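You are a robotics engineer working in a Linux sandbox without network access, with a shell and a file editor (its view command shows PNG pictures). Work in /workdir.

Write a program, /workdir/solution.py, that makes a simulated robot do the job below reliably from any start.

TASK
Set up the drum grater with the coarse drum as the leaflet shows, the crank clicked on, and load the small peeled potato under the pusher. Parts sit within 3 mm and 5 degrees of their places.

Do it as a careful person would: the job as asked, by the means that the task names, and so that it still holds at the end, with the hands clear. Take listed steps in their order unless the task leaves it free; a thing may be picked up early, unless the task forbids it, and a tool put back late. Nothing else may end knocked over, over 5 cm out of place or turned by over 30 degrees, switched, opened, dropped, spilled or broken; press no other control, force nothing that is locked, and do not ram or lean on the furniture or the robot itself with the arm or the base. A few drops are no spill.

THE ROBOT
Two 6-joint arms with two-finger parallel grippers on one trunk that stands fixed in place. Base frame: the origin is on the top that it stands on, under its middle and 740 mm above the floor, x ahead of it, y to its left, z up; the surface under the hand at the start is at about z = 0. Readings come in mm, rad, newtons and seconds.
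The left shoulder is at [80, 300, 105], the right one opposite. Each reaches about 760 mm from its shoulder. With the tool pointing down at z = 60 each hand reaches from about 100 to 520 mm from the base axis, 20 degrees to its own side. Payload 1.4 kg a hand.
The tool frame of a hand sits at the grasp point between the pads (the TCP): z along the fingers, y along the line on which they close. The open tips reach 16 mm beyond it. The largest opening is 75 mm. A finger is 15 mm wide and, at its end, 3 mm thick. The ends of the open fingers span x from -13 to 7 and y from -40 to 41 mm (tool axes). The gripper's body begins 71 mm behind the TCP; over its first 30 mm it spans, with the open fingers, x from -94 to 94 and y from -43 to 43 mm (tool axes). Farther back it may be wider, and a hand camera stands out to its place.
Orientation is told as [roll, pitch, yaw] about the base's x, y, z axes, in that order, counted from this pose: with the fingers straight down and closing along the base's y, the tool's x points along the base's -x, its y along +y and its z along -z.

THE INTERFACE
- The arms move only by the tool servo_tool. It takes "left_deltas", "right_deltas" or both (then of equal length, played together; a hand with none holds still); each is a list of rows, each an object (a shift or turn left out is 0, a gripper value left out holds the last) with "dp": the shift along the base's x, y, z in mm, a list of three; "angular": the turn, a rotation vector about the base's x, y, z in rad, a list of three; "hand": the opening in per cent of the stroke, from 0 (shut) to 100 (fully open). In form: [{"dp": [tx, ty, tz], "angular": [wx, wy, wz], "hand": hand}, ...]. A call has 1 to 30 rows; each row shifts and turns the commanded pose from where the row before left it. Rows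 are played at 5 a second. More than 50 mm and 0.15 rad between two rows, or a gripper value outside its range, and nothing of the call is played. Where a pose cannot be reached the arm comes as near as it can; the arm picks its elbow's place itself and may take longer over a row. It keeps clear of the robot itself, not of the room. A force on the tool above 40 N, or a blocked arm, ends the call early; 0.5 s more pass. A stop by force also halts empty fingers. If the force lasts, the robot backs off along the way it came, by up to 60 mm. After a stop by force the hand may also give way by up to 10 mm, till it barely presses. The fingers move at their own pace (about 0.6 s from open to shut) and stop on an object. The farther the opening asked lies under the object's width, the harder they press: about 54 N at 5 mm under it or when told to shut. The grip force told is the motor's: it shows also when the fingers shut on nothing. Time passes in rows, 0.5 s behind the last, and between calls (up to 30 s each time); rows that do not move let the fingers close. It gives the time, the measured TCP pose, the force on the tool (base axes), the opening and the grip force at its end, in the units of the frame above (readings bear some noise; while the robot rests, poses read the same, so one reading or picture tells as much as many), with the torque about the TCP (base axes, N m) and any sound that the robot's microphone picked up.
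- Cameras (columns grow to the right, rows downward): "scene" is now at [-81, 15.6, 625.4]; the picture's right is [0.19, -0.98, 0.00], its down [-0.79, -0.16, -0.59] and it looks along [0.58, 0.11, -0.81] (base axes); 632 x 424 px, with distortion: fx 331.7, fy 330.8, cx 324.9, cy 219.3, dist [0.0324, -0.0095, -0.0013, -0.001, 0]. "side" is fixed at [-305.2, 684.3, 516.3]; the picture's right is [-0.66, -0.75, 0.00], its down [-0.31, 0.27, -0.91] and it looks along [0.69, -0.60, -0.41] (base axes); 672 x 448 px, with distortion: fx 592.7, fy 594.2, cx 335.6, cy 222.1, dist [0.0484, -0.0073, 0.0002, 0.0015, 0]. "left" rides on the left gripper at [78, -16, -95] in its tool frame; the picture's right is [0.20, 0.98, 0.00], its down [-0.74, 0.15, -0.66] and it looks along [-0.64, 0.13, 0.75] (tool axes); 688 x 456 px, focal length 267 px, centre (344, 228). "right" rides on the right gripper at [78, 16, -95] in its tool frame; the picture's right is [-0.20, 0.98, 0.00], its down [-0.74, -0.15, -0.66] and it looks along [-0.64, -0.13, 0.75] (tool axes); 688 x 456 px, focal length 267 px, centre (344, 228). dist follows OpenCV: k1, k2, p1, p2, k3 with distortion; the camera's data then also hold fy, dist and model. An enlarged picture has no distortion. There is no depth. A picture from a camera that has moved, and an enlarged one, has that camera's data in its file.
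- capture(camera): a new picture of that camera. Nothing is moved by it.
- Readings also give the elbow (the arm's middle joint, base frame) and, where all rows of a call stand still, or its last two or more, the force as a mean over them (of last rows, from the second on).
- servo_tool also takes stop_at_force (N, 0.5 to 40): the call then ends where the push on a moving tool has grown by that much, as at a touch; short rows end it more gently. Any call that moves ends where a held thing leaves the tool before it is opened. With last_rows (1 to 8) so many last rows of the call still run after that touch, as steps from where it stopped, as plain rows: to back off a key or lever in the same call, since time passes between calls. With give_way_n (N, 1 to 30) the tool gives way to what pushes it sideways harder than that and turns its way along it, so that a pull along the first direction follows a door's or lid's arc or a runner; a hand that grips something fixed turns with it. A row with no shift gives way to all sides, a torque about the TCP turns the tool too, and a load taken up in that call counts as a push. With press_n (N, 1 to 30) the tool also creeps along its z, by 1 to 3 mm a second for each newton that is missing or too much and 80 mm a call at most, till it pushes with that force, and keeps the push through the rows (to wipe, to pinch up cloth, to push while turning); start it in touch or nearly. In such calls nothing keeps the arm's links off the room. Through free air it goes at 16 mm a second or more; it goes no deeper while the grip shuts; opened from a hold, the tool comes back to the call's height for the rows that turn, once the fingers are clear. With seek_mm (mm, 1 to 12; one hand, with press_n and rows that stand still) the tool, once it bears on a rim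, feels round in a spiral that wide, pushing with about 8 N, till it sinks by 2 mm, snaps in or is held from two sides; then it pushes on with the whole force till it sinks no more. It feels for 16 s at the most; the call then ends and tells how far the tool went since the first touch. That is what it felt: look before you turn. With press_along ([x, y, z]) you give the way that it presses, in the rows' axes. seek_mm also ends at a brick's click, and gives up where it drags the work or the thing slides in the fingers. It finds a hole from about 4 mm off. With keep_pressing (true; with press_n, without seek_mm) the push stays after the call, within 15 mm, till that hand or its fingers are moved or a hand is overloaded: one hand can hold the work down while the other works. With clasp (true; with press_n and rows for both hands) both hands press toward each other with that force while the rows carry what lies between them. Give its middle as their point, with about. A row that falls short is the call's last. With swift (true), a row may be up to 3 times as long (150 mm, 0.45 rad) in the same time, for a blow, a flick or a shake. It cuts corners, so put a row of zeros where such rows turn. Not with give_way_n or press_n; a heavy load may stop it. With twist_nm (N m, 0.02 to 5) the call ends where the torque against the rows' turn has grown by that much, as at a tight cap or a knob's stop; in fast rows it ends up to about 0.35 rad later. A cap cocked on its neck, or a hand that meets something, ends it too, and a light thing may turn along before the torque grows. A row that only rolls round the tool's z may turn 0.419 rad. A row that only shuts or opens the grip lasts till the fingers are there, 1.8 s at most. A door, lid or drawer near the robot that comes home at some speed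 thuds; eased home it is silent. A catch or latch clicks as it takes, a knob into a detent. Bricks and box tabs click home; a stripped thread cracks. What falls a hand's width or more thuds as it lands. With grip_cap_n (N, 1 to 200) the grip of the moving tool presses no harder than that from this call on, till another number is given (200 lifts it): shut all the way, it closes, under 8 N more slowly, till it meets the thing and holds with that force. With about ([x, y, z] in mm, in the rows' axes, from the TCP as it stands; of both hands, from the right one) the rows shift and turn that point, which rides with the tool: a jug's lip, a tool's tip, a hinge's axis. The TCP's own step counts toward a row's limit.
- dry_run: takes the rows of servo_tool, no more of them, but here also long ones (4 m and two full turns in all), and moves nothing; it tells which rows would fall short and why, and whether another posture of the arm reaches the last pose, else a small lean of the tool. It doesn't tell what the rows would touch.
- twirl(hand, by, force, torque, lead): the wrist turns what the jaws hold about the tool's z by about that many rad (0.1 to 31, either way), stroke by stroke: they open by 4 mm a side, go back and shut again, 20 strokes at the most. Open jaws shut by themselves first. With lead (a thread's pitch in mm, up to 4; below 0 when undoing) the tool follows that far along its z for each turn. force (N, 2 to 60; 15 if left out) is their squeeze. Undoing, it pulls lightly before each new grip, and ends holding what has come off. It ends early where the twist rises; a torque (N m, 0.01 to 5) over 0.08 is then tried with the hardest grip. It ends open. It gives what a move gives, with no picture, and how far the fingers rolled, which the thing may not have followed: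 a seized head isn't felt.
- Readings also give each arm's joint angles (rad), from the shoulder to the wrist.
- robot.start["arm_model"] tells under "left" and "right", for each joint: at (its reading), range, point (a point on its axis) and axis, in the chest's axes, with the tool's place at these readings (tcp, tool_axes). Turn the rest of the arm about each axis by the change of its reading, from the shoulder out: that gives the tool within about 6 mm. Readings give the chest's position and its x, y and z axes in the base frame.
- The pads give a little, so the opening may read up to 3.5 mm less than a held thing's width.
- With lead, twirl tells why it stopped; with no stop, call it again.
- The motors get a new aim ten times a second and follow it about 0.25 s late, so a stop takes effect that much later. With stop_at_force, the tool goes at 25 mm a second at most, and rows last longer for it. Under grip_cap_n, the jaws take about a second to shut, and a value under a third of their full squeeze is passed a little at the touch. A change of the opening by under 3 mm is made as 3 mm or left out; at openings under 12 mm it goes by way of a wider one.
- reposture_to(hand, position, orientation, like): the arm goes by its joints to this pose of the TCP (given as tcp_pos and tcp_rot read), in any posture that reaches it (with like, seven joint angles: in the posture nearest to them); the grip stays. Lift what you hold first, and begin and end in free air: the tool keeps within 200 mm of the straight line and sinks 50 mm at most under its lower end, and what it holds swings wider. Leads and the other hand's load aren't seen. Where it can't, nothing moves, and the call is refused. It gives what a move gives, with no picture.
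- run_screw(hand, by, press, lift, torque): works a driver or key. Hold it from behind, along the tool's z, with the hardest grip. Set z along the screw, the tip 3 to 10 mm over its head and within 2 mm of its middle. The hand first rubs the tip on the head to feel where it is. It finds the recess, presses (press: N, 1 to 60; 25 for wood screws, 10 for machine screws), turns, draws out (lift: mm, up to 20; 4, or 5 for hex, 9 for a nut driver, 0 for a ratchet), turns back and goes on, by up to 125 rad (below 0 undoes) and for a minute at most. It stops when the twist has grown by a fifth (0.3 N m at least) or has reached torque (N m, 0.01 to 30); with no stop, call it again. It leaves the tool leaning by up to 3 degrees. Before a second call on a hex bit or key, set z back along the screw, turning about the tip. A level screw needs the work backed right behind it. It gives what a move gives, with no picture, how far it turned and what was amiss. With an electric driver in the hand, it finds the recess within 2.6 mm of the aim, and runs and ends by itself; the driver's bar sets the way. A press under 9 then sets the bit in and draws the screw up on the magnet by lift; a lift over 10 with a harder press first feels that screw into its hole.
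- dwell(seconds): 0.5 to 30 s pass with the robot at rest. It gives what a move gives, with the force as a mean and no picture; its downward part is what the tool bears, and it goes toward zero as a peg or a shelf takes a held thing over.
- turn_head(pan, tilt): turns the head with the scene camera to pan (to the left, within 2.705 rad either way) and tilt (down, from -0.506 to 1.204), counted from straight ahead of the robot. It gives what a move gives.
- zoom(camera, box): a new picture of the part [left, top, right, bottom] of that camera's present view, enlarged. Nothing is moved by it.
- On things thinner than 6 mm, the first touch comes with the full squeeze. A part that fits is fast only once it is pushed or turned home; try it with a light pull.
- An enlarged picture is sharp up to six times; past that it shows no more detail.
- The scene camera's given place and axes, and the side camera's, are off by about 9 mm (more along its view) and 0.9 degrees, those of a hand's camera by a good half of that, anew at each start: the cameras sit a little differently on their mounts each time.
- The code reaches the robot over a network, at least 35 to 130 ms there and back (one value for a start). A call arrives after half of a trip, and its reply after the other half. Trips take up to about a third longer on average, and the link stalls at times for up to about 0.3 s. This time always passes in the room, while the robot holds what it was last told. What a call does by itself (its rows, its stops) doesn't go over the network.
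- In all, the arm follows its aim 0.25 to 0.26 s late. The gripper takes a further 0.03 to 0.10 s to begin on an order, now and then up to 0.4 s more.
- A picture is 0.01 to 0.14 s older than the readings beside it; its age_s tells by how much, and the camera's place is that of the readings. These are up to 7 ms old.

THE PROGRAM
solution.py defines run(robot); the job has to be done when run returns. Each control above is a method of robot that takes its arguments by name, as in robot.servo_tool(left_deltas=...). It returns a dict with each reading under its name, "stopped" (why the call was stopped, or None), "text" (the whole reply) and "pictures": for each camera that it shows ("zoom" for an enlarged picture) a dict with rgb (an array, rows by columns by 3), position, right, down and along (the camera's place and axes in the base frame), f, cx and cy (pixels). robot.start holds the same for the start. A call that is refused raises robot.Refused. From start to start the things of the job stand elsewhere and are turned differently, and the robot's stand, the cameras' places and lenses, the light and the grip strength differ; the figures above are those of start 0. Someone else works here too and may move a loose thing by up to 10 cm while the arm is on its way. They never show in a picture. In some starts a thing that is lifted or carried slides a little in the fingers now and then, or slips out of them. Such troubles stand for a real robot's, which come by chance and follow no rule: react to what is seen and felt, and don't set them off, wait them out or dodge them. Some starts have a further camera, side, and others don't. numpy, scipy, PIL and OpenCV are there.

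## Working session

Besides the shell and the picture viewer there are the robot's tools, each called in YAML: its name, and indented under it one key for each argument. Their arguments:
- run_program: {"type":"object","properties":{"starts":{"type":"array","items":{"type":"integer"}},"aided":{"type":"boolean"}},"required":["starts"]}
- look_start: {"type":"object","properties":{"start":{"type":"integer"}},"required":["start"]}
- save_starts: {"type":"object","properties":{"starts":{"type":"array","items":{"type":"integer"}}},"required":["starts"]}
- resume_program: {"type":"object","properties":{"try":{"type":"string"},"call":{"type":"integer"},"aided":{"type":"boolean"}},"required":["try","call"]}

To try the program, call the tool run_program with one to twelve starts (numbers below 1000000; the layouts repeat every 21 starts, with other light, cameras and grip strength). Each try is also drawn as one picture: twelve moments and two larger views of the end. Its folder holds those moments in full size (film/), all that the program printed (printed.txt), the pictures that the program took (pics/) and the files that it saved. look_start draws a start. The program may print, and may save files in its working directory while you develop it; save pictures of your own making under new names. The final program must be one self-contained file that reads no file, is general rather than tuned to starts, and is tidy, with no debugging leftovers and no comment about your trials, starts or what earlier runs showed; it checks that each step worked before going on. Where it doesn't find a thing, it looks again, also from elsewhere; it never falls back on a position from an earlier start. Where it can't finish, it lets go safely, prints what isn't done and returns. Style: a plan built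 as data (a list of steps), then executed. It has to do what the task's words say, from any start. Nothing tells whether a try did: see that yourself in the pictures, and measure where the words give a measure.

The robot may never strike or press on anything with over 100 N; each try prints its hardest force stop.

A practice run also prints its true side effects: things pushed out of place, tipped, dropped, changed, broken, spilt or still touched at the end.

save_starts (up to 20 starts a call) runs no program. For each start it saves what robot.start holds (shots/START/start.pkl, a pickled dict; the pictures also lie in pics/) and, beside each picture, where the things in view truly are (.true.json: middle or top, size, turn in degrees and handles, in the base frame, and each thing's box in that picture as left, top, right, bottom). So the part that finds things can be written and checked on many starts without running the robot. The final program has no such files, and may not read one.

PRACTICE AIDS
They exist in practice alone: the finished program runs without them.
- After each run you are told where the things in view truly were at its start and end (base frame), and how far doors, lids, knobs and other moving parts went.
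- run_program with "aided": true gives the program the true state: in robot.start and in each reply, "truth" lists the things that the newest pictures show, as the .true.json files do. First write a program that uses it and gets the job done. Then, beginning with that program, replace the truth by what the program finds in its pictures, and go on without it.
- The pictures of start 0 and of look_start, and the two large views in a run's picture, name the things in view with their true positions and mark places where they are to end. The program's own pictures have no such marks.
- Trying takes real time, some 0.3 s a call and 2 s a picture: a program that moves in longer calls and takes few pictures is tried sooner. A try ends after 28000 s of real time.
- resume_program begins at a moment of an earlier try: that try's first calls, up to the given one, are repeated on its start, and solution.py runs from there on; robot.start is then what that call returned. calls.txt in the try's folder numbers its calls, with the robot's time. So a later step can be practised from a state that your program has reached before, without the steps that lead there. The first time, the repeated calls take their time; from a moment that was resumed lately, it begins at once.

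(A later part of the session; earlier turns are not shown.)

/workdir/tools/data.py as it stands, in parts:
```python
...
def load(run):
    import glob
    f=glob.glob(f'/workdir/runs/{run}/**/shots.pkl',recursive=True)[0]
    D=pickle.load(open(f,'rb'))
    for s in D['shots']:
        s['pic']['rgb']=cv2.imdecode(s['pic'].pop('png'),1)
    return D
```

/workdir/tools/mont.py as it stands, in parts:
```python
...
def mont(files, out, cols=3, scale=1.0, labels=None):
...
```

```bash
cd /workdir && cat src/dev_basic.py src/dev_truth.py src/dev_e3.py tools/dims.py tools/ba.py tools/data.py tools/show.py tools/mont.py tools/build.py
```

```text
import pickle
class Dev:
    def __init__(s, robot):
        s.robot=robot; s.r=robot.start
        s.cmd={a:read_pose(s.r,a) for a in SIDE}
        s.shots=[]
    def rows(s,a,poses,hand=None):
        out=[]
        for T in poses:
            d=step_to(s.cmd[a],T); s.cmd[a]=T
            out.append({'dp':d[:3].tolist(),'angular':d[3:].tolist()})
        if hand is not None: out[0]['hand']=hand
        return out
    def path(s,a,q,v=35,w=0.11):
        q0=inverse(a,s.cmd[a])[0]; q=np.array(q,float)
        n=2
        while True:
            t=np.linspace(0,1,n+1); t=0.5*t+0.5*(3*t*t-2*t**3)
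            P=forward(a,q0+t[:,None]*(q-q0))
            g=np.array([gap(A,B) for A,B in zip(P,P[1:])]).max(0)
            if g[0]<v and g[1]<w: return list(P[1:])
            n+=1
    def go(s,hand=None,**t):
        R={a:s.rows(a,s.path(a,q),hand) for a,q in t.items()}
        n=max(map(len,R.values()))
        for a in R: R[a]+=[{}]*(n-len(R[a]))
        for i in range(0,n,30):
            s.r=s.robot.servo_tool(**{a+'_deltas':[x or {'dp':[0,0,0]} for x in R[a][i:i+30]] for a in R})
            if s.r['stopped']: print('STOPPED',s.r['stopped'])
        return s.r
    def line(s,a,T,v=20,hand=None,**k):
        d=step_to(s.cmd[a],T); n=int(max(np.linalg.norm(d[:3])/v,np.linalg.norm(d[3:])/0.1))+1
        A=s.cmd[a]
        s.r=s.robot.servo_tool(**{a+'_deltas':s.rows(a,[nudged(A,d*(i+1)/n) for i in range(n)],hand)},**k)
        if s.r['stopped']: print('STOPPED',s.r['stopped'])
        return s.r
    def keep(s,tag,cam,p):
        p=dict(p); p['png']=cv2.imencode('.png',p.pop('rgb'))[1]
        s.shots.append(dict(tag=tag,cam=cam,pic=p,read={k:v for k,v in s.r.items() if k not in('pictures','text')},cmd=dict(s.cmd)))
    def cap(s,cam,tag=''):
        r=s.robot.capture(camera=cam); p=r['pictures'][cam]; s.keep(tag,cam,p); return p
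    def zoom(s,cam,p,Xw,radius,tag=''):
        d=np.array(Xw)-p['position']; z=d@p['along']
        if z<10: return
        u,v=p['cx']+p['f']*d@p['right']/z, p['cy']+p['f']*d@p['down']/z
        H,W=p['rgb'].shape[:2]
        h=min(max(radius*p['f']/z,H/12+1),H/2); w=h*W/H
        if not(0<u<W and 0<v<H): return
        u=np.clip(u,w,W-w); v=np.clip(v,h,H-h)
        r=s.robot.zoom(camera=cam,box=[int(u-w),int(v-h),int(u+w),int(v+h)])
        s.keep(tag,cam+'_zoom',r['pictures']['zoom'])
    def save(s,extra=None):
        pickle.dump(dict(shots=s.shots,truth=s.robot.start.get('truth'),extra=extra),open('shots.pkl','wb'))
PARK={'left':[1.65,-0.1,1.55,1.3,0,0],'right':[-1.65,-0.1,1.55,1.3,0,0]}
TRUE={'drum grater base':'base','grater housing':'housing','locking pin':'pin','coarse grating drum':'drum','fine grating drum':'fine drum','potato pusher':'pusher','grater crank':'crank','small steel bowl':'bowl','drum board':'board','housing board':'board','small peeled potato':'potato'}
def truth_things(T):
    out={}
    for name,t in T.items():
        if 'leaflet' in name:
            out[name]=Frame('leaflet',pose([t['centre'][0],t['centre'][1],0],rot(Z*(t['yaw']+90)*DEG)),Shape(Solid('cream',[oblong(at(0,0,0),193,420),oblong(at(60,0,265),73,420)],False)))
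        if 'napkin' in name: out[name]=Frame('napkin',pose([t['centre'][0],t['centre'][1],0]),Shape(block('wood',(-110,110),(-120,90),(0,57),lines=False)))
        if name not in TRUE: continue
        k=TRUE[name]; Rz=rot(Z*t['yaw']*DEG); shape=SHAPES[k]; R=Rz
        if 'drum' in k: R=rot(Z*(t['yaw']-180)*DEG)
        elif k=='pin': R=rot(Z*(t['yaw']+90)*DEG)@rot(-Y*(90-t['tilt'])*DEG)
        elif k=='crank': R=Rz@np.column_stack([-Y,Z,-X])
        elif k=='housing' and t['tilt']>20: shape=Shape(block('cream',(-85,85),(-85,85),(0,82),lines=False))
        P=pose(np.array(t['centre'],float)-R@shape.centre,R)
        if k in('base','board'): P[2,3]=0
        out[name]=Frame(k,P,shape)
    for a in SIDE: out[a+' plate']=Frame(a+' plate',pose(column(a)*[1,1,0]),SHAPES['plate'])
    return out
def run(robot):
    s=Dev(robot); rng=np.random.default_rng(0)
    T={t['name']:t for t in robot.start['truth']}
    q={a:inverse(a,s.cmd[a])[0] for a in SIDE}
    s.go(**{a:[q[a][0],-0.1,1.55,1.3,0,0] for a in SIDE})
    s.go(**PARK)
    s.r=robot.turn_head(pan=-0.1,tilt=0.95)
    for t in s.r['truth']: T[t['name']]=t
    p=s.cap('scene','all')
    RAD=dict([('drum grater base',105),('grater housing',90),('locking pin',42),('coarse grating drum',60),('potato pusher',55),('grater crank',50),('small steel bowl',60)])
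    for n,r in RAD.items(): s.zoom('scene',p,T[n]['centre'],r,n)
    for y in (300,-300): s.zoom('scene',p,[60,y,20],110,'plate')
    for n in T:
        if 'leaflet' in n: s.zoom('scene',p,T[n]['centre'],170,n)
    for o in (100,50,15):
        s.r=robot.servo_tool(left_deltas=[{'hand':o}]+[{}]*4,right_deltas=[{'hand':o}]+[{}]*4)
        for a in SIDE: s.cap(a,'fingers')
    s.r=robot.servo_tool(left_deltas=[{'hand':100}]+[{}]*4,right_deltas=[{'hand':100}]+[{}]*4)
    th=truth_things(T); obst=list(th.values())+[TRUNK]
    wall=Frame('wall',pose([T['drum board']['centre'][0]+150,0,0]),Shape(Solid('cream',[oblong(at(200,0,0),400,2000),oblong(at(260,0,265),280,2000),oblong(at(260,0,900),280,2000)],False)))
    obst.append(wall)
    log=[]
    for a,names in (('left',['drum grater base','coarse grating drum','small steel bowl']),('right',['drum grater base','grater housing','locking pin','grater crank','potato pusher'])):
        o=OTHER[a]
        sp=Space(a,75,obst+[Frame('arm',shape=Balls(link_centres(o,PARK[o]),LINK_RADII))])
        Q=rng.uniform([-1.6,-0.9,0.8,-1.4,-1.3,-1.95],[1.6,1.6,2.8,1.45,1.3,1.95],(250000,6))
        C=forward(a,Q)@camera_mount(a)
        plan=[]
        for n in names:
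            c=th[n].centre; loc=apply(inv(C),c[None])[:,0]; d=np.linalg.norm(loc,axis=1); px=267*loc[:,:2]/np.maximum(loc[:,2:],1)
            rr=RAD[n]*267/d*0.8
            ok=np.flatnonzero((loc[:,2]>0)&(d>130)&(d<170+RAD[n]*1.2)&(np.abs(px[:,0])<250-rr)&(px[:,1]>-215+rr)&(px[:,1]<-25-rr*0.6)&(C[:,2,3]>40))[:1200]
            ok=ok[sp.clearance(Q[ok])>32]
            ok=np.array([i for i in ok if hidden_by([t for t in obst if t is not th[n]],C[i,:3,3],apply(th[n].T,th[n].shape.corners[::9])).mean()<0.3])
            dirs=unit(C[ok,:3,3]-c); chosen=[int(dirs[:,2].argmin())]
            for k in range(2): chosen.append(int((dirs@dirs[chosen].T).max(1).argmin()))
            plan+=[(n,Q[ok[i]]) for i in chosen]
        for n,qq in plan+[(None,np.array(PARK[a],float))]:
            path=sp.route(inverse(a,s.cmd[a])[0],qq)
            if path is None: print('no path',n); continue
            for w in path: s.go(**{a:w})
            if n:
                s.r=robot.dwell(seconds=0.5)
                p=s.cap(a,'wide'); s.zoom(a,p,th[n].centre,RAD[n]*1.15,n)
        s.go(**{a:[PARK[a][0]*0.3,0.0,1.5,1.1,0,0]})
        q0=inverse(a,s.cmd[a])[0]
        for k in range(2):
          for sg in(1,-1):
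            s.go(**{a:q0+sg*0.06})
            for rep in range(1):
                s.r=robot.servo_tool(**{a+'_deltas':s.rows(a,[forward(a,q0+sg*0.06*t) for t in(0.75,0.5,0.25,0,0,0)])})
                print(a,sg,(inverse(a,read_pose(s.r,a))[0]-q0).round(4),s.r[a+'_ft_force'],s.r[a+'_ft_torque'])
        s.go(**{a:PARK[a]})
    s.save(T)
"""Parametric part models + bundle adjustment of their dimensions (dev only)."""
import sys, json, os; sys.path.insert(0,'/workdir/tools')
for n in ['a_geom','b_shape','d_view','e_fit']: exec(open(f'/workdir/src/{n}.py').read())
from data import load
from mont import mont
A=np.array
PAR=dict(
 base=dict(L=190,W=116,r=22,t=12,rx=-38,ro=39,ri=36,rt=16,px=42,pl=44,pw=44,pr=4,sh=78,tl=34,tw=34,tc=100,top=104,tl2=28,tw2=28,hz=90,hr=4.3),
 housing=dict(sl=48,sw=42,st=30,hz=12,hr=4.3,bz=62,br=31,x0=-44,x1=38,bi=28,xr=6,hl=56,hw=52,hx=0,top=156,il=50,iw=46),
 drum=dict(x1=7,r0=29.5,ri=23,rs=26,x2=72,r2=26.5,x3=78,x4=81,r4=23,sr=5,x5=104,x6=107,r6=3),
 pin=dict(hl=18,hr=9,sr=3.5,x1=71,x2=74,r2=1.8),
 crank=dict(hl=26,hr=11,br=7,a0=18,a1=26,aw=7,az=-58,kz=-52,k0=27,k1=29,k2=53,k3=56,kr=11,kr0=9,kr3=8),
 pusher=dict(bl=47,bw=43,br=3,f0=50,f1=54,fl=58,fw=54,fr=4,sr=8,k0=64,k1=72,top=74,kr=14,kr2=12),
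 bowl=dict(r0=32,r1=42,h1=12,r2=48,h2=28,r3=50,top=48),
 plate=dict(x0=-36,x1=36,w=100,t=2,r=5,hx=20,hy0=55,hy1=95,hr=2.8),
 board=dict(L=250,W=230,t=10,r=12))
if os.path.exists('/workdir/tools/par.json'):
    for k,v in json.load(open('/workdir/tools/par.json')).items(): PAR[k].update({a:b for a,b in v.items() if a in PAR[k]})
class N:
    def __init__(s,d): s.__dict__.update(d)
def make(name,d):
    p=N(d)
    if name=='base':
        ten=Solid('green',[oblong(A([p.px,0,z]),l,w) for z,l,w in[(p.sh,p.tl,p.tw),(p.tc,p.tl,p.tw),(p.top,p.tl2,p.tw2)]])
        for s in(1,-1): ten.mark(circle(A([p.px,s*p.tw/2,p.hz]),p.hr,Y,16),s*Y)
        return Shape(block('green',(-p.L/2,p.L/2),(-p.W/2,p.W/2),(0,p.t),p.r),
          lathe('green',[(p.t,p.ro),(p.rt,p.ro)],origin=A([p.rx,0,0])).mark(circle(A([p.rx,0,p.rt]),p.ri),Z),
          block('green',(p.px-p.pl/2,p.px+p.pl/2),(-p.pw/2,p.pw/2),(p.t,p.sh),p.pr),ten)
    if name=='housing':
        so=block('cream',(-p.sl/2,p.sl/2),(-p.sw/2,p.sw/2),(0,p.st))
        for s in(1,-1): so.mark(circle(A([0,s*p.sw/2,p.hz]),p.hr,Y,16),s*Y)
        return Shape(so,lathe('cream',[(p.x0,p.br),(p.x1,p.br)],X,A([0,0,p.bz])).mark(circle(A([p.x0,0,p.bz]),p.bi,X),-X).mark(circle(A([p.x1,0,p.bz]),p.xr,X,16),X),
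          block('cream',(p.hx-p.hl/2,p.hx+p.hl/2),(-p.hw/2,p.hw/2),(p.bz,p.top)).mark(oblong(A([p.hx,0,p.top]),p.il,p.iw),Z))
    if name=='drum':
        return Shape(lathe('red',[(0,p.r0),(p.x1,p.r0)],X).mark(circle(A([0,0,0]),p.ri,X),-X),lathe('steel',[(p.x1,p.rs),(p.x2,p.rs)],X),
          lathe('red',[(p.x2,p.r2),(p.x3,p.r2),(p.x4,p.r4)],X),lathe('red',[(p.x4,p.sr),(p.x5,p.sr),(p.x6,p.r6)],X,corners=24))
    if name=='pin':
        return Shape(lathe('red',[(0,p.hr),(p.hl,p.hr)],X,corners=24),lathe('steel',[(p.hl,p.sr),(p.x1,p.sr),(p.x2,p.r2)],X,corners=24))
    if name=='crank':
        return Shape(lathe('green',[(0,p.hr),(p.hl,p.hr)],X,corners=24).mark(circle(A([0,0,0]),p.br,X,24),-X),
          block('green',(p.a0,p.a1),(-p.aw,p.aw),(p.az,-5)),
          lathe('red',[(p.k0,p.kr0),(p.k1,p.kr),(p.k2,p.kr),(p.k3,p.kr3)],X,A([0,0,p.kz]),24))
    if name=='pusher':
        return Shape(block('green',(-p.bl/2,p.bl/2),(-p.bw/2,p.bw/2),(0,p.f0),p.br),block('green',(-p.fl/2,p.fl/2),(-p.fw/2,p.fw/2),(p.f0,p.f1),p.fr),
          lathe('green',[(p.f1,p.sr),(p.k0,p.sr)],corners=24),lathe('green',[(p.k0,p.kr),(p.k1,p.kr),(p.top,p.kr2)],corners=24))
    if name=='bowl':
        return Shape(lathe('steel',[(0,p.r0),(p.h1,p.r1),(p.h2,p.r2),(p.top,p.r3)]))
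    if name=='plate':
        b=block('black',(p.x0,p.x1),(-p.w,p.w),(0,p.t),p.r)
        for x in(-p.hx,p.hx):
            for y in(p.hy0,p.hy1,-p.hy0,-p.hy1): b.mark(circle(A([(p.x0+p.x1)/2+x,y,p.t]),p.hr,Z,12),Z)
        return Shape(b,block('black',(-42,42),(-45,45),(0,110),lines=False))
    if name=='board':
        return Shape(block('wood',(-p.L/2,p.L/2),(-p.W/2,p.W/2),(0,p.t),p.r))
def draw(view,things,others=(),zoom=1,count=1500):
    im=cv2.resize(view.rgb[...,::-1],None,fx=zoom,fy=zoom,interpolation=cv2.INTER_CUBIC)
    for t in things:
        tr=Trace(view,t,others,count)
        for p in (tr.pixels+0.5)*zoom-0.5:
            cv2.circle(im,(int(round(p[0])),int(round(p[1]))),1,(255,0,255),-1)
    return im
TRUE={'drum grater base':'base','grater housing':'housing','locking pin':'pin','coarse grating drum':'drum','potato pusher':'pusher','grater crank':'crank','small steel bowl':'bowl','drum board':'board','housing board':'board'}
def true_pose(name,t,shape):
    Rz=rot(Z*t['yaw']*DEG); k=TRUE[name]
    if k in('base','bowl','board') or (k in('housing','pusher') and t['tilt']==0): R=Rz
    elif k=='drum': R=rot(Z*(t['yaw']-180)*DEG)
    elif k=='pin': R=rot(Z*(t['yaw']+90)*DEG)@rot(-Y*(90-t['tilt'])*DEG)
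    elif k=='crank': R=Rz@np.column_stack([-Y,Z,-X])
    else: return None
    T=pose(A(t['centre'],float)-R@shape.centre,R)
    if k in('base','board'): T[2,3]=0
    return T
from dims import *
import time, pickle, scipy.sparse as sp, scipy.sparse.linalg as spl
KEY={v:k for k,v in TRUE.items()}
def setup(run,SH):
    D=load(run); th={}
    for n,t in D['extra'].items():
        if n in TRUE:
            T=true_pose(n,t,SH[TRUE[n]])
            if T is not None: th[n]=Frame(TRUE[n],T,SH[TRUE[n]])
    for y in(300,-300): th[f'p{y}']=Frame('plate',pose([60,y,0]),SH['plate'])
    cams={}; views=[]; white={}
    for s in D['shots']:
        T=camera_pose(s['pic']); key=(s['cam'].split('_')[0],tuple(np.round(T[:3,3]/3)) if s['cam'][:4] in('left','righ') else 0)
        c=cams.setdefault(key,Frame(key[0],T))
        v=View(c,s['pic'],white.get(key)); white.setdefault(key,v.white); v.tag=s['tag']
        if 'zoom' in s['cam']: views.append(v)
    return th,cams,views
def slacks(th,cams):
    S={c:(slack(6,0.7) if c.name in('scene','side') else slack(5,3)) for c in cams.values()}
    for n,t in th.items():
        if t.name in('base','board'): S[t]=level_slack(0.35,0.3)
        elif t.name in('housing','pusher','bowl'): S[t]=slack((0.35,0.35,0.05),(0,0,0.3))
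        elif t.name!='plate': S[t]=slack(0.4,0.5)
    return S
def targets(v,th):
    L=[t for n,t in th.items() if n==v.tag or (v.tag=='plate' and t.name=='plate')]
    return L+[t for t in th.values() if t.name=='board']
if __name__=='__main__':
    runs=sys.argv[1].split(','); SH={k:make(k,v) for k,v in PAR.items()}
    R=[]
    for run in runs:
        th,cams,views=setup(run,SH); fit=Fit(slacks(th,cams),list(th.values()))
        t0=time.time()
        for v in views:
            for t in targets(v,th):
                if t.name=='plate' and not os.path.exists('par.json'): continue
                fit.lock(v,t,0.2)
        fit.finish()
        for v in views:
            for t in targets(v,th):
                if t.name=='plate' and (v,t) not in fit.pairs and v.camera.name=='scene': fit.pairs.append((v,t))
        print(run,round(time.time()-t0,1),' '.join(f"{v.camera.name[:2]}:{t.name}:{s:.2f}" for (v,t),s in fit.support.items() if t.name!='board'))
        R.append((th,cams,views,fit))
    FIX={'base':'L W top','housing':'top','pin':'x2 hr','drum':'x6 r0','crank':'k3 hr','pusher':'top fl fw','bowl':'','plate':'','board':'L W t'}
    names=[(k,p) for k in PAR for p in PAR[k] if p not in FIX[k].split()]; idx={n:i for i,n in enumerate(names)}
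    P0={n:PAR[n[0]][n[1]] for n in names}
    for spread in eval(sys.argv[2]):
        SH={k:make(k,v) for k,v in PAR.items()}
        dS={(k,p):(make(k,{**PAR[k],p:PAR[k][p]+0.01}).edges-SH[k].edges)/0.01 for k,p in names}
        n=len(names)+sum(len(r[3].u) for r in R); terms=[]; o=len(names); u0=np.zeros(n)
        for th,cams,views,fit in R:
            for t in th.values(): t.shape=SH[t.name]
            for v,t in fit.pairs:
                tr=Trace(v,t,fit.scenery,500)
                if len(tr)<8: continue
                tr.find_edges(int(2.5*spread+2))
                rows=np.zeros((len(tr),n)); rows[:,o:o+len(fit.u)]=np.einsum('ni,nij->nj',tr.normal,fit.flow(tr))
                for (k,p),d in dS.items():
                    if k==t.name:
                        dd=d[tr.edge,0]+tr.t[:,None]*(d[tr.edge,1]-d[tr.edge,0])
                        rows[:,idx[k,p]]=((v.project(apply(t.T,tr.own+0.01*dd))-tr.pixels)*tr.normal).sum(1)/0.01
                terms.append((tr,sp.csr_matrix(rows),min(1,100/len(tr))/(0.3**2+(0.1*tr.scale)**2)*(0.3 if t.name=='board' else 1)))
            u0[o:o+len(fit.u)]=fit.u; o+=len(fit.u)
        info=np.ones(n); info[:len(names)]=1/3.0**2
        u0[:len(names)]=[PAR[k][p]-P0[k,p] for k,p in names]
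        step=np.zeros(n)
        for it in range(8):
            H=np.diag(info); g=-info*(u0+step)
            for tr,rows,w in terms:
                miss,sure=tr.weigh(rows@step,spread)
                W=rows.T.multiply(sure*w/max(1,spread)); H=H+(W@rows).toarray(); g=g+W@miss
            step=step+np.linalg.solve(H,g)
        for (k,p),i in idx.items(): PAR[k][p]=float(PAR[k][p]+step[i])
        o=len(names)
        for th,cams,views,fit in R: fit.set(fit.u+step[o:o+len(fit.u)]); o+=len(fit.u)
    sd=np.sqrt(np.diag(np.linalg.inv(H)))
    for k in PAR: print(k,' '.join(f"{p}={v:.2f}"+('?' if (k,p) in idx and sd[idx[k,p]]>0.3 else '') for p,v in PAR[k].items()))
    json.dump(PAR,open('par_new.json','w'))
    SH={k:make(k,v) for k,v in PAR.items()}; out=[]
    for run,(th,cams,views,fit) in zip(runs,R):
        for t in th.values(): t.shape=SH[t.name]
        for v in views:
            if v.tag!='small peeled potato': out.append((run,v.camera.name,v.tag,draw(v,[t for t in th.values()],th.values(),2,1100),v.rgb))
        print(run,[ (c.name,np.round(step_to(fit.free[c][0],c.local)*[1,1,1,57.3,57.3,57.3],1).tolist()) for c in cams.values()][:2])
    pickle.dump(out,open('/tmp/ba_out.pkl','wb'))
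import pickle, cv2, numpy as np
def load(run):
    import glob
    f=glob.glob(f'/workdir/runs/{run}/**/shots.pkl',recursive=True)[0]
    D=pickle.load(open(f,'rb'))
    for s in D['shots']:
        s['pic']['rgb']=cv2.imdecode(s['pic'].pop('png'),1)
    return D
import pickle,sys; from mont import *
O=pickle.load(open('/tmp/ba_out.pkl','rb'))
L=[o for o in O if eval(sys.argv[1],dict(run=o[0],cam=o[1],tag=o[2]))][:int(sys.argv[4]) if len(sys.argv)>4 else 9]
mont([o[3] for o in L],'/workdir/view/a.png',int(sys.argv[2]),float(sys.argv[3]),[o[0]+o[1] for o in L])
import sys, cv2, numpy as np
def mont(files, out, cols=3, scale=1.0, labels=None):
    ims=[cv2.imread(f) if isinstance(f,str) else f for f in files]
    h=max(i.shape[0] for i in ims); w=max(i.shape[1] for i in ims)
    rows=(len(ims)+cols-1)//cols
    M=np.zeros((rows*h,cols*w,3),np.uint8)
    for k,i in enumerate(ims):
        r,c=divmod(k,cols); i=i.copy()
        lab = labels[k] if labels else (files[k][-28:] if isinstance(files[k],str) else str(k))
        cv2.putText(i,lab,(4,16),cv2.FONT_HERSHEY_SIMPLEX,0.5,(0,255,255),1,cv2.LINE_AA)
        M[r*h:r*h+i.shape[0],c*w:c*w+i.shape[1]]=i
    if scale!=1: M=cv2.resize(M,None,fx=scale,fy=scale,interpolation=cv2.INTER_AREA if scale<1 else cv2.INTER_CUBIC)
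    cv2.imwrite(out,M)
if __name__=='__main__':
    mont(sys.argv[4:],sys.argv[1],int(sys.argv[2]),float(sys.argv[3]))
import sys
open('/workdir/solution.py','w').write('\n\n'.join(open(f'/workdir/src/{n}.py').read().strip('\n')+'\n' for n in sys.argv[1:]))
```

View /workdir/start0/pics/000_scene.png

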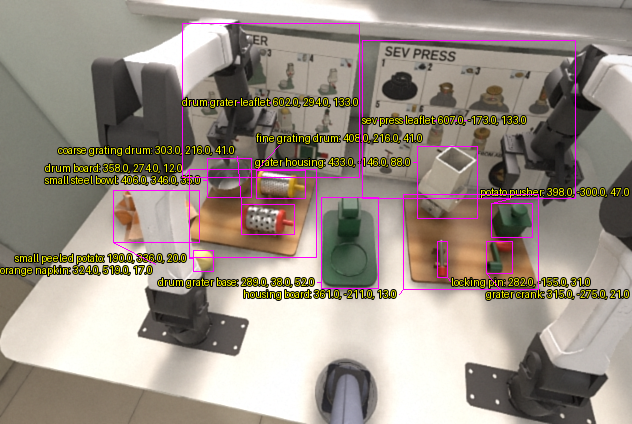

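```bash
cd /workdir/tools && cat > v1.py <<'E'
from data import load
from mont import mont
import sys
D=load(sys.argv[1])
S=[s for s in D['shots'] if eval(sys.argv[2],dict(tag=s['tag'],cam=s['cam']))]
print(len(S))
mont([s['pic']['rgb'][...,::-1] for s in S],'/workdir/view/a.png',int(sys.argv[3]),float(sys.argv[4]),[s['cam']+' '+s['tag'] for s in S])
E
python v1.py 009_start17 "cam in('left_zoom','right_zoom')" 6 0.45; cat ../runs/009_start17/printed.txt; ls ../runs/009_start17
```

```text
24
left 1 [-0.0097  0.0593 -0.0423  0.0493  0.0425 -0.0184] [-0.4, 0.3, -1.4] [0.0, 0.05, -0.02]
left -1 [-0.0208  0.0327 -0.0738  0.0211  0.0227 -0.0328] [0.1, -0.2, 0.2] [-0.04, -0.02, -0.01]
left 1 [-0.0075  0.0552 -0.0348  0.0368  0.0411 -0.0155] [0.2, 0.6, 0.4] [0.05, 0.02, 0.02]
left -1 [-0.0205  0.0314 -0.0623  0.0108  0.0209 -0.03  ] [0.3, 0.1, 0.3] [-0.02, -0.06, 0.0]
right 1 [ 0.0071  0.0243 -0.004   0.0192  0.0116  0.0098] [0.6, 0.5, 0.8] [0.06, 0.01, -0.01]
right -1 [-0.0057 -0.0071 -0.0143 -0.015  -0.0154 -0.0039] [-1.0, -1.1, -0.3] [-0.04, 0.01, 0.02]
right 1 [0.0053 0.0132 0.0242 0.0101 0.0117 0.0117] [0.8, 0.2, -1.1] [0.04, 0.05, -0.02]
right -1 [-0.0072 -0.0104 -0.0162 -0.011  -0.0093 -0.0102] [-0.1, 0.0, 0.5] [-0.04, -0.01, 0.0]
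calls.txt
film
film.png
pics
printed.txt
shots.pkl
solution.py
```

View /workdir/view/a.png

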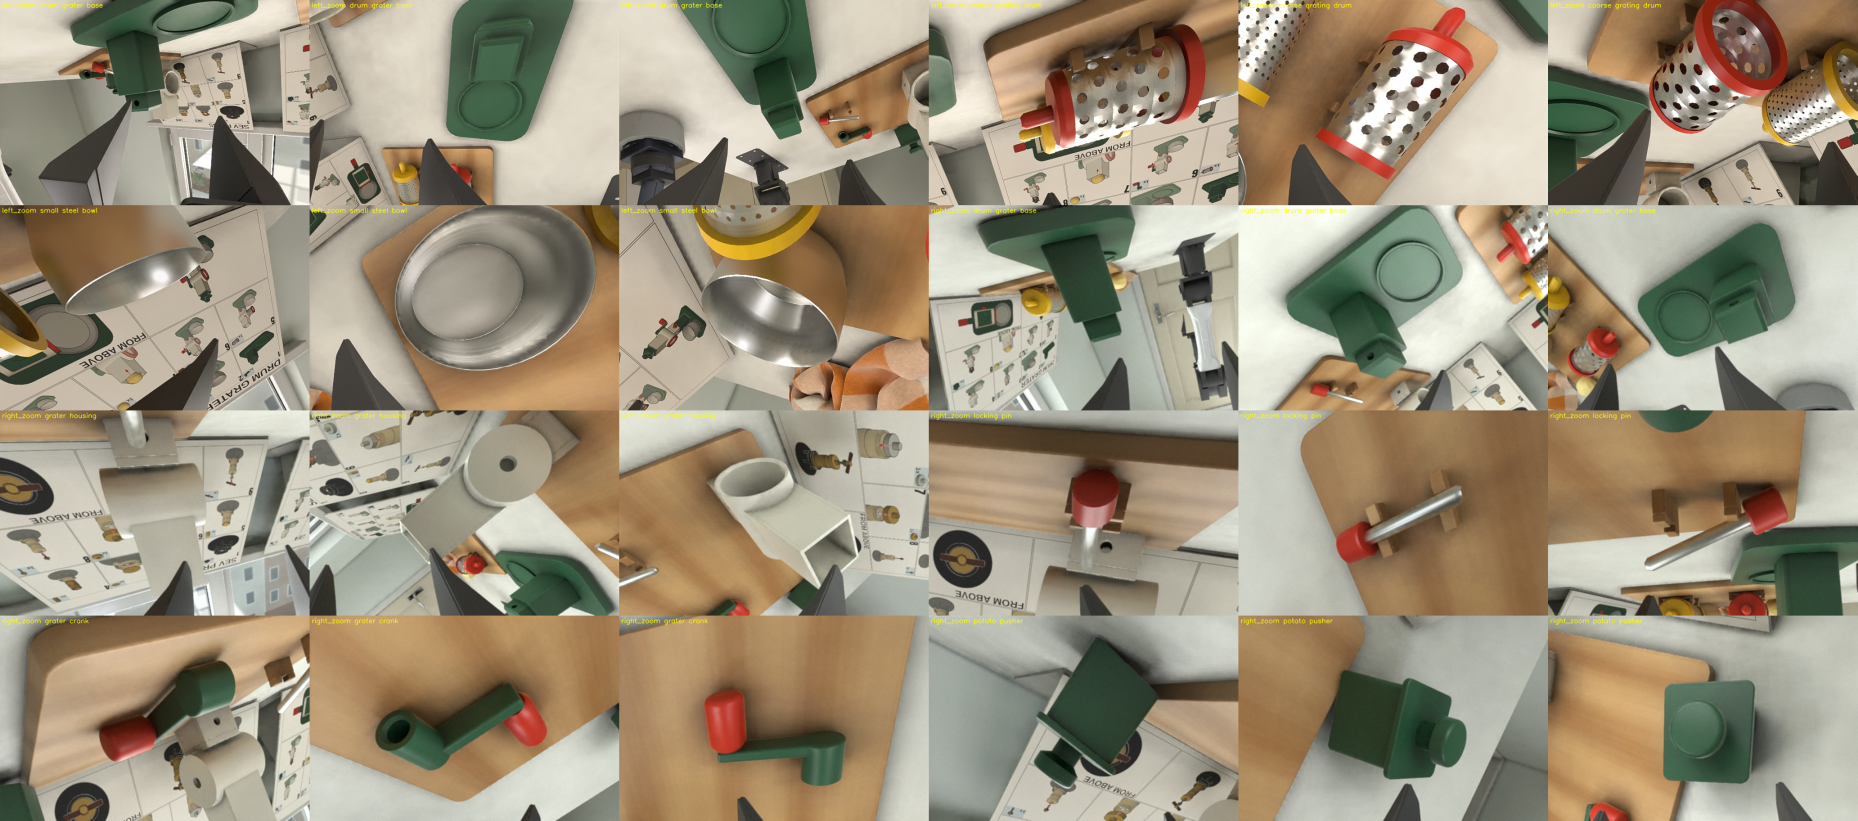

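```bash
cd /workdir/tools && python v1.py 009_start17 "'leaflet' in tag" 2 1.4; cp ../view/a.png ../view/b.png; python - <<'E'
import json
PAR=dict(
 base=dict(L=190,W=116,r=25,t=14,rx=-36,ro=40,ri=37,rt=17,px=45,pl=50,pw=48,pr=5,sh=80,tl=36,tw=34,tc=100,top=104,tl2=30,tw2=28,hz=92,hr=4.3),
 housing=dict(sl=50,sw=48,st=33,hz=12,hr=4.3,bz=62,br=31,x0=-42,x1=40,bi=28,xr=6.6,hl=58,hw=54,hx=0,top=156,il=52,iw=48),
 drum=dict(x1=8,r0=29.5,ri=23.5,rs=26.3,x2=74,r2=26.5,x3=80,x4=83,r4=23.5,sr=5.5,x5=104,x6=107,r6=3.5),
 pin=dict(hl=18,hr=9,sr=3.5,x1=71,x2=74,r2=1.8),
 crank=dict(hl=24,hr=11,br=7.5,a0=16,a1=24,aw=7,az=-58,kz=-52,k0=24,k1=27,k2=53,k3=56,kr=11,kr0=9,kr3=8),
 pusher=dict(bl=48,bw=44,br=3,f0=47,f1=51,fl=58,fw=54,fr=5,sr=8.5,k0=64,k1=72,top=74,kr=14.5,kr2=12.5),
 bowl=dict(r0=33,r1=43,h1=12,r2=48,h2=28,r3=50,top=48),
 plate=dict(x0=-35.4,x1=34.6,w=99.5,t=0.7,r=8,hx=20,hy0=50,hy1=96,hr=3),
 board=dict(L=250,W=230,t=10,r=10))
json.dump(PAR,open('par.json','w'))
E
time python ba.py 009_start17,009_start11,009_start24 "[3,2,2,1.5,1.2]"
```

```text
2
009_start17 17.5 sc:base:0.63 sc:housing:0.71 sc:pin:0.53 sc:drum:0.63 sc:crank:0.46 sc:bowl:0.59 sc:plate:0.76 sc:plate:0.76 le:base:0.52 le:base:0.71 le:base:0.65 le:drum:0.49 le:drum:0.64 le:drum:0.58 le:bowl:0.59 le:bowl:0.80 le:bowl:0.60 ri:base:0.56 ri:base:0.52 ri:base:0.60 ri:housing:0.53 ri:housing:0.55 ri:housing:0.46 ri:pin:0.42 ri:pin:0.57 ri:pin:0.66 ri:crank:0.19 ri:crank:0.39 ri:crank:0.32
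009_start11 12.3 sc:base:0.63 sc:housing:0.76 sc:pin:0.51 sc:drum:0.53 sc:pusher:0.50 sc:crank:0.42 sc:bowl:0.56 sc:plate:0.75 sc:plate:0.76 le:base:0.42 le:base:0.67 le:base:0.50 le:drum:0.26 le:drum:0.55 le:drum:0.58 le:bowl:0.61 le:bowl:0.81 le:bowl:0.70 ri:base:0.49 ri:base:0.67 ri:base:0.48 ri:housing:0.61 ri:housing:0.78 ri:housing:0.66 ri:pin:0.48 ri:pin:0.53 ri:pin:0.65 ri:crank:0.37 ri:crank:0.49 ri:crank:0.36 ri:pusher:0.43 ri:pusher:0.50 ri:pusher:0.50
009_start24 21.4 sc:base:0.64 sc:housing:0.55 sc:pin:0.50 sc:drum:0.08 sc:pusher:0.47 sc:crank:0.42 sc:bowl:0.59 sc:plate:0.71 sc:plate:0.72 le:base:0.50 le:base:0.56 le:base:0.55 le:drum:0.12 le:drum:0.09 le:drum:0.12 le:bowl:0.34 le:bowl:0.49 le:bowl:0.85 ri:base:0.56 ri:base:0.72 ri:base:0.55 ri:housing:0.64 ri:housing:0.67 ri:housing:0.67 ri:pin:0.61 ri:pin:0.65 ri:pin:0.61 ri:crank:0.24 ri:crank:0.49 ri:crank:0.42 ri:pusher:0.48 ri:pusher:0.64 ri:pusher:0.51
base L=190.00 W=116.00 r=23.54 t=12.86 rx=-36.14 ro=41.41 ri=37.21 rt=13.15 px=45.17 pl=49.37 pw=47.45 pr=3.98 sh=79.40 tl=35.92 tw=33.95 tc=99.37 top=104.00 tl2=30.30 tw2=28.29 hz=91.58 hr=4.28
housing sl=49.76 sw=47.98 st=33.15 hz=12.24 hr=4.02 bz=61.91 br=31.67 x0=-42.32 x1=40.09 bi=31.04 xr=6.56 hl=58.15 hw=53.84 hx=0.04 top=156.00 il=51.85 iw=48.14
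drum x1=8.09 r0=29.50 ri=23.79 rs=26.29 x2=73.90 r2=26.76 x3=80.17 x4=83.69 r4=23.88 sr=5.57 x5=106.77 x6=107.00 r6=0.94?
pin hl=17.57 hr=9.00 sr=3.55 x1=72.08 x2=74.00 r2=1.88
crank hl=23.57 hr=11.00 br=7.85 a0=18.18 a1=24.07 aw=7.28 az=-57.45 kz=-52.09 k0=24.42 k1=27.95 k2=54.55 k3=56.00 kr=10.86 kr0=8.02 kr3=9.03
pusher bl=49.63 bw=45.72 br=3.70 f0=45.96 f1=49.16 fl=58.00 fw=54.00 fr=5.24 sr=8.80 k0=63.48 k1=72.43 top=74.00 kr=14.83 kr2=5.41?
bowl r0=35.78 r1=43.48? h1=14.05? r2=46.18 h2=20.49 r3=49.75 top=47.12
plate x0=-35.74 x1=33.97 w=99.38 t=0.82 r=8.80 hx=20.02 hy0=49.86 hy1=96.25 hr=3.03
board L=250.00 W=230.00 t=10.00 r=9.85
009_start17 [('scene', [-0.9, 7.6, -8.5, -0.5, 0.9, 0.5]), ('left', [0.0, 0.0, 0.0, 0.0, 0.0, 0.0])]
009_start11 [('scene', [8.1, -2.7, -10.7, 0.4, 0.0, 0.4]), ('left', [0.0, 0.0, 0.0, 0.0, 0.0, 0.0])]
009_start24 [('scene', [-13.9, -1.0, 3.4, -0.0, -0.0, -0.5]), ('left', [0.0, 0.0, 0.0, 0.0, 0.0, 0.0])]
real	1m12.979s
user	1m18.409s
sys	0m6.073s
```

View /workdir/view/b.png

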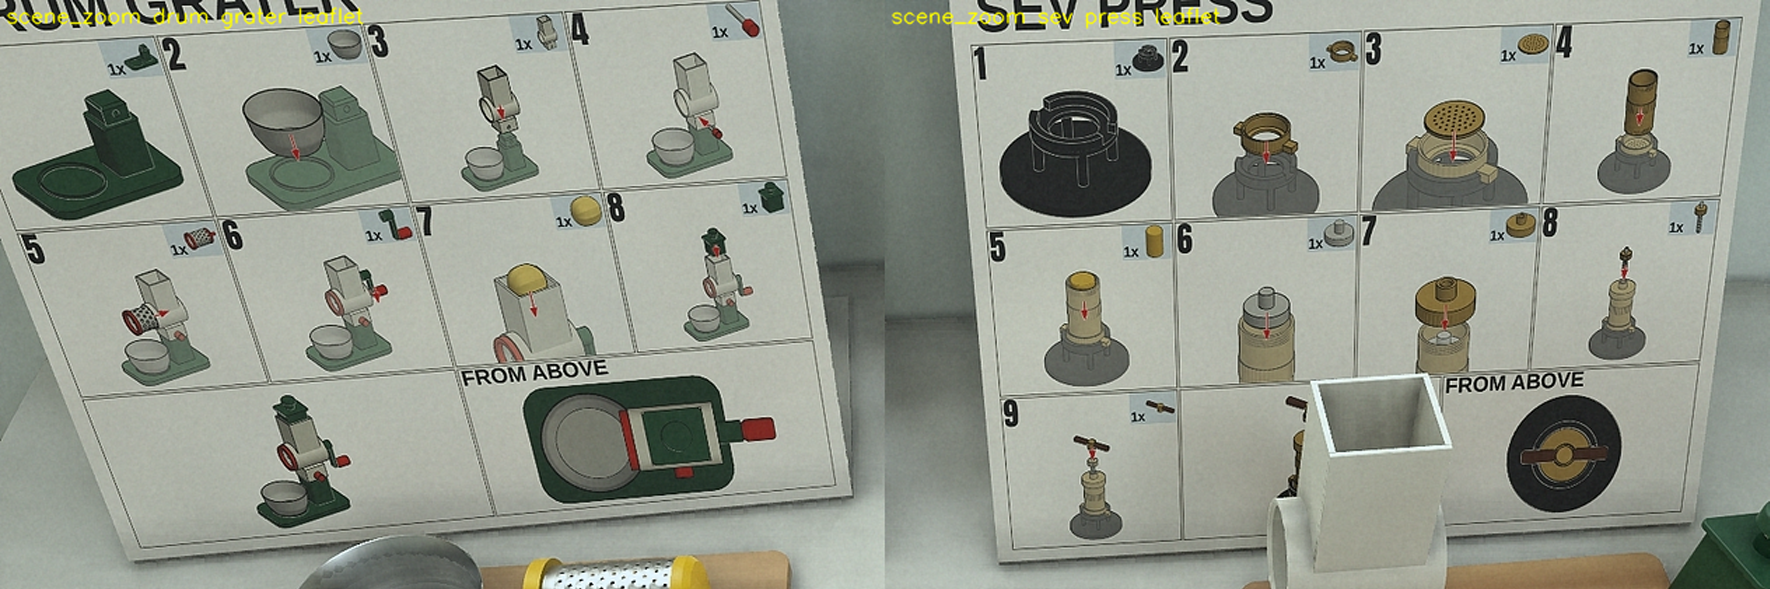

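```bash
cd /workdir/tools && python show.py "('crank' in tag or 'drum' in tag and 'base' not in tag) and cam!='scene' and run!='009_start11'" 4 0.36 12
```

```text
(no output)
```

View /workdir/view/a.png

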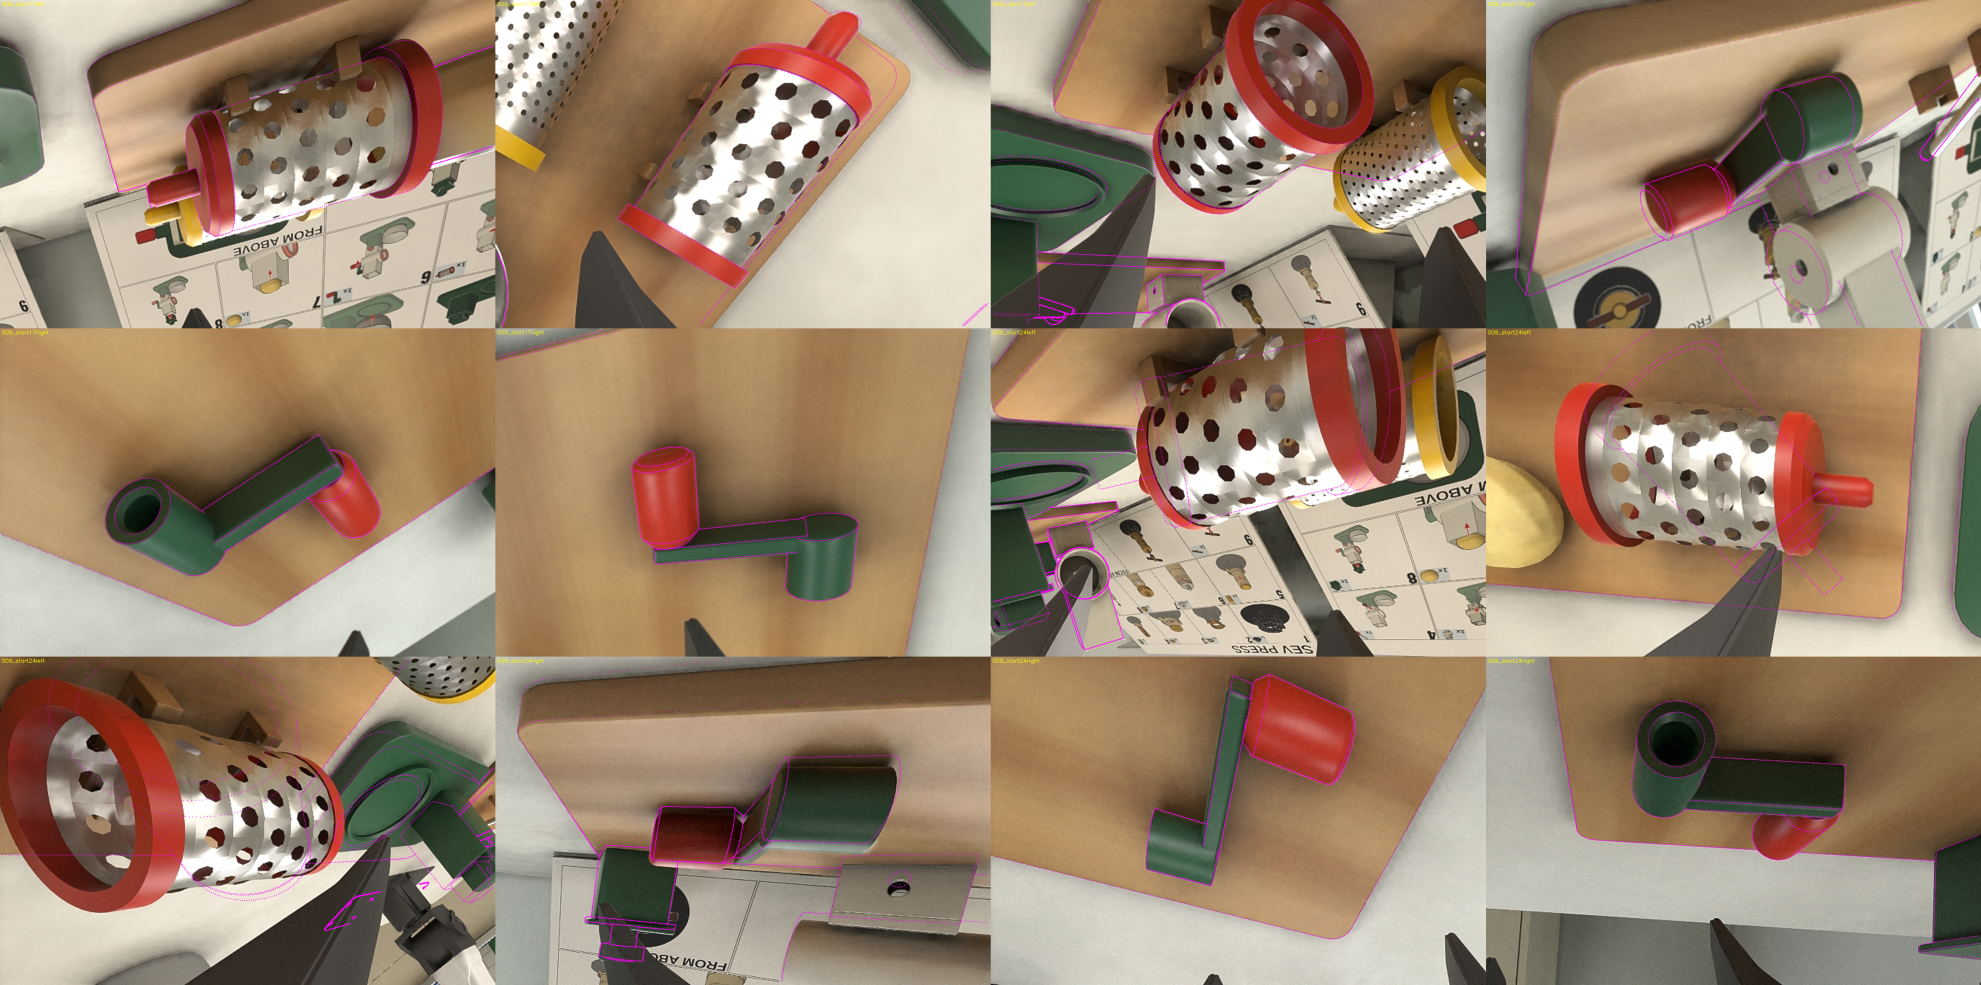

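```bash
cd /workdir/tools && python - <<'E'
from data import load
from mont import mont
import cv2
out=[]
D=load('009_start24'); S=[s for s in D['shots'] if s['cam'] in('left_zoom','right_zoom')]
D2=load('009_start17'); S2=[s for s in D2['shots'] if s['cam'] in('left_zoom','right_zoom')]
def crop(s,cx,cy,r=70):
    im=s['pic']['rgb'][...,::-1]; H,W=im.shape[:2]
    x=int(min(max(cx*W,r),W-r)); y=int(min(max(cy*H,r),H-r))
    c=im[y-r:y+r,x-r:x+r].astype('float32')
    c=(255*(c/255)**0.6).astype('uint8')
    return cv2.resize(c,(420,420),interpolation=cv2.INTER_CUBIC)
out=[crop(S[4],0.72,0.5),crop(S2[4],0.68,0.12),crop(S2[3],0.34,0.57),crop(S[20],0.38,0.28),crop(S2[19],0.28,0.56),crop(S2[13],0.63,0.28,90),crop(S2[14],0.45,0.35,120),crop(S2[15],0.56,0.62,90),crop(S2[10],0.47,0.7,90),crop(S2[11],0.62,0.5,90),crop(S2[9],0.52,0.5,110),crop(S2[17],0.2,0.7)]
mont(out,'../view/a.png',4,1)
E
```

```text
(no output)
```

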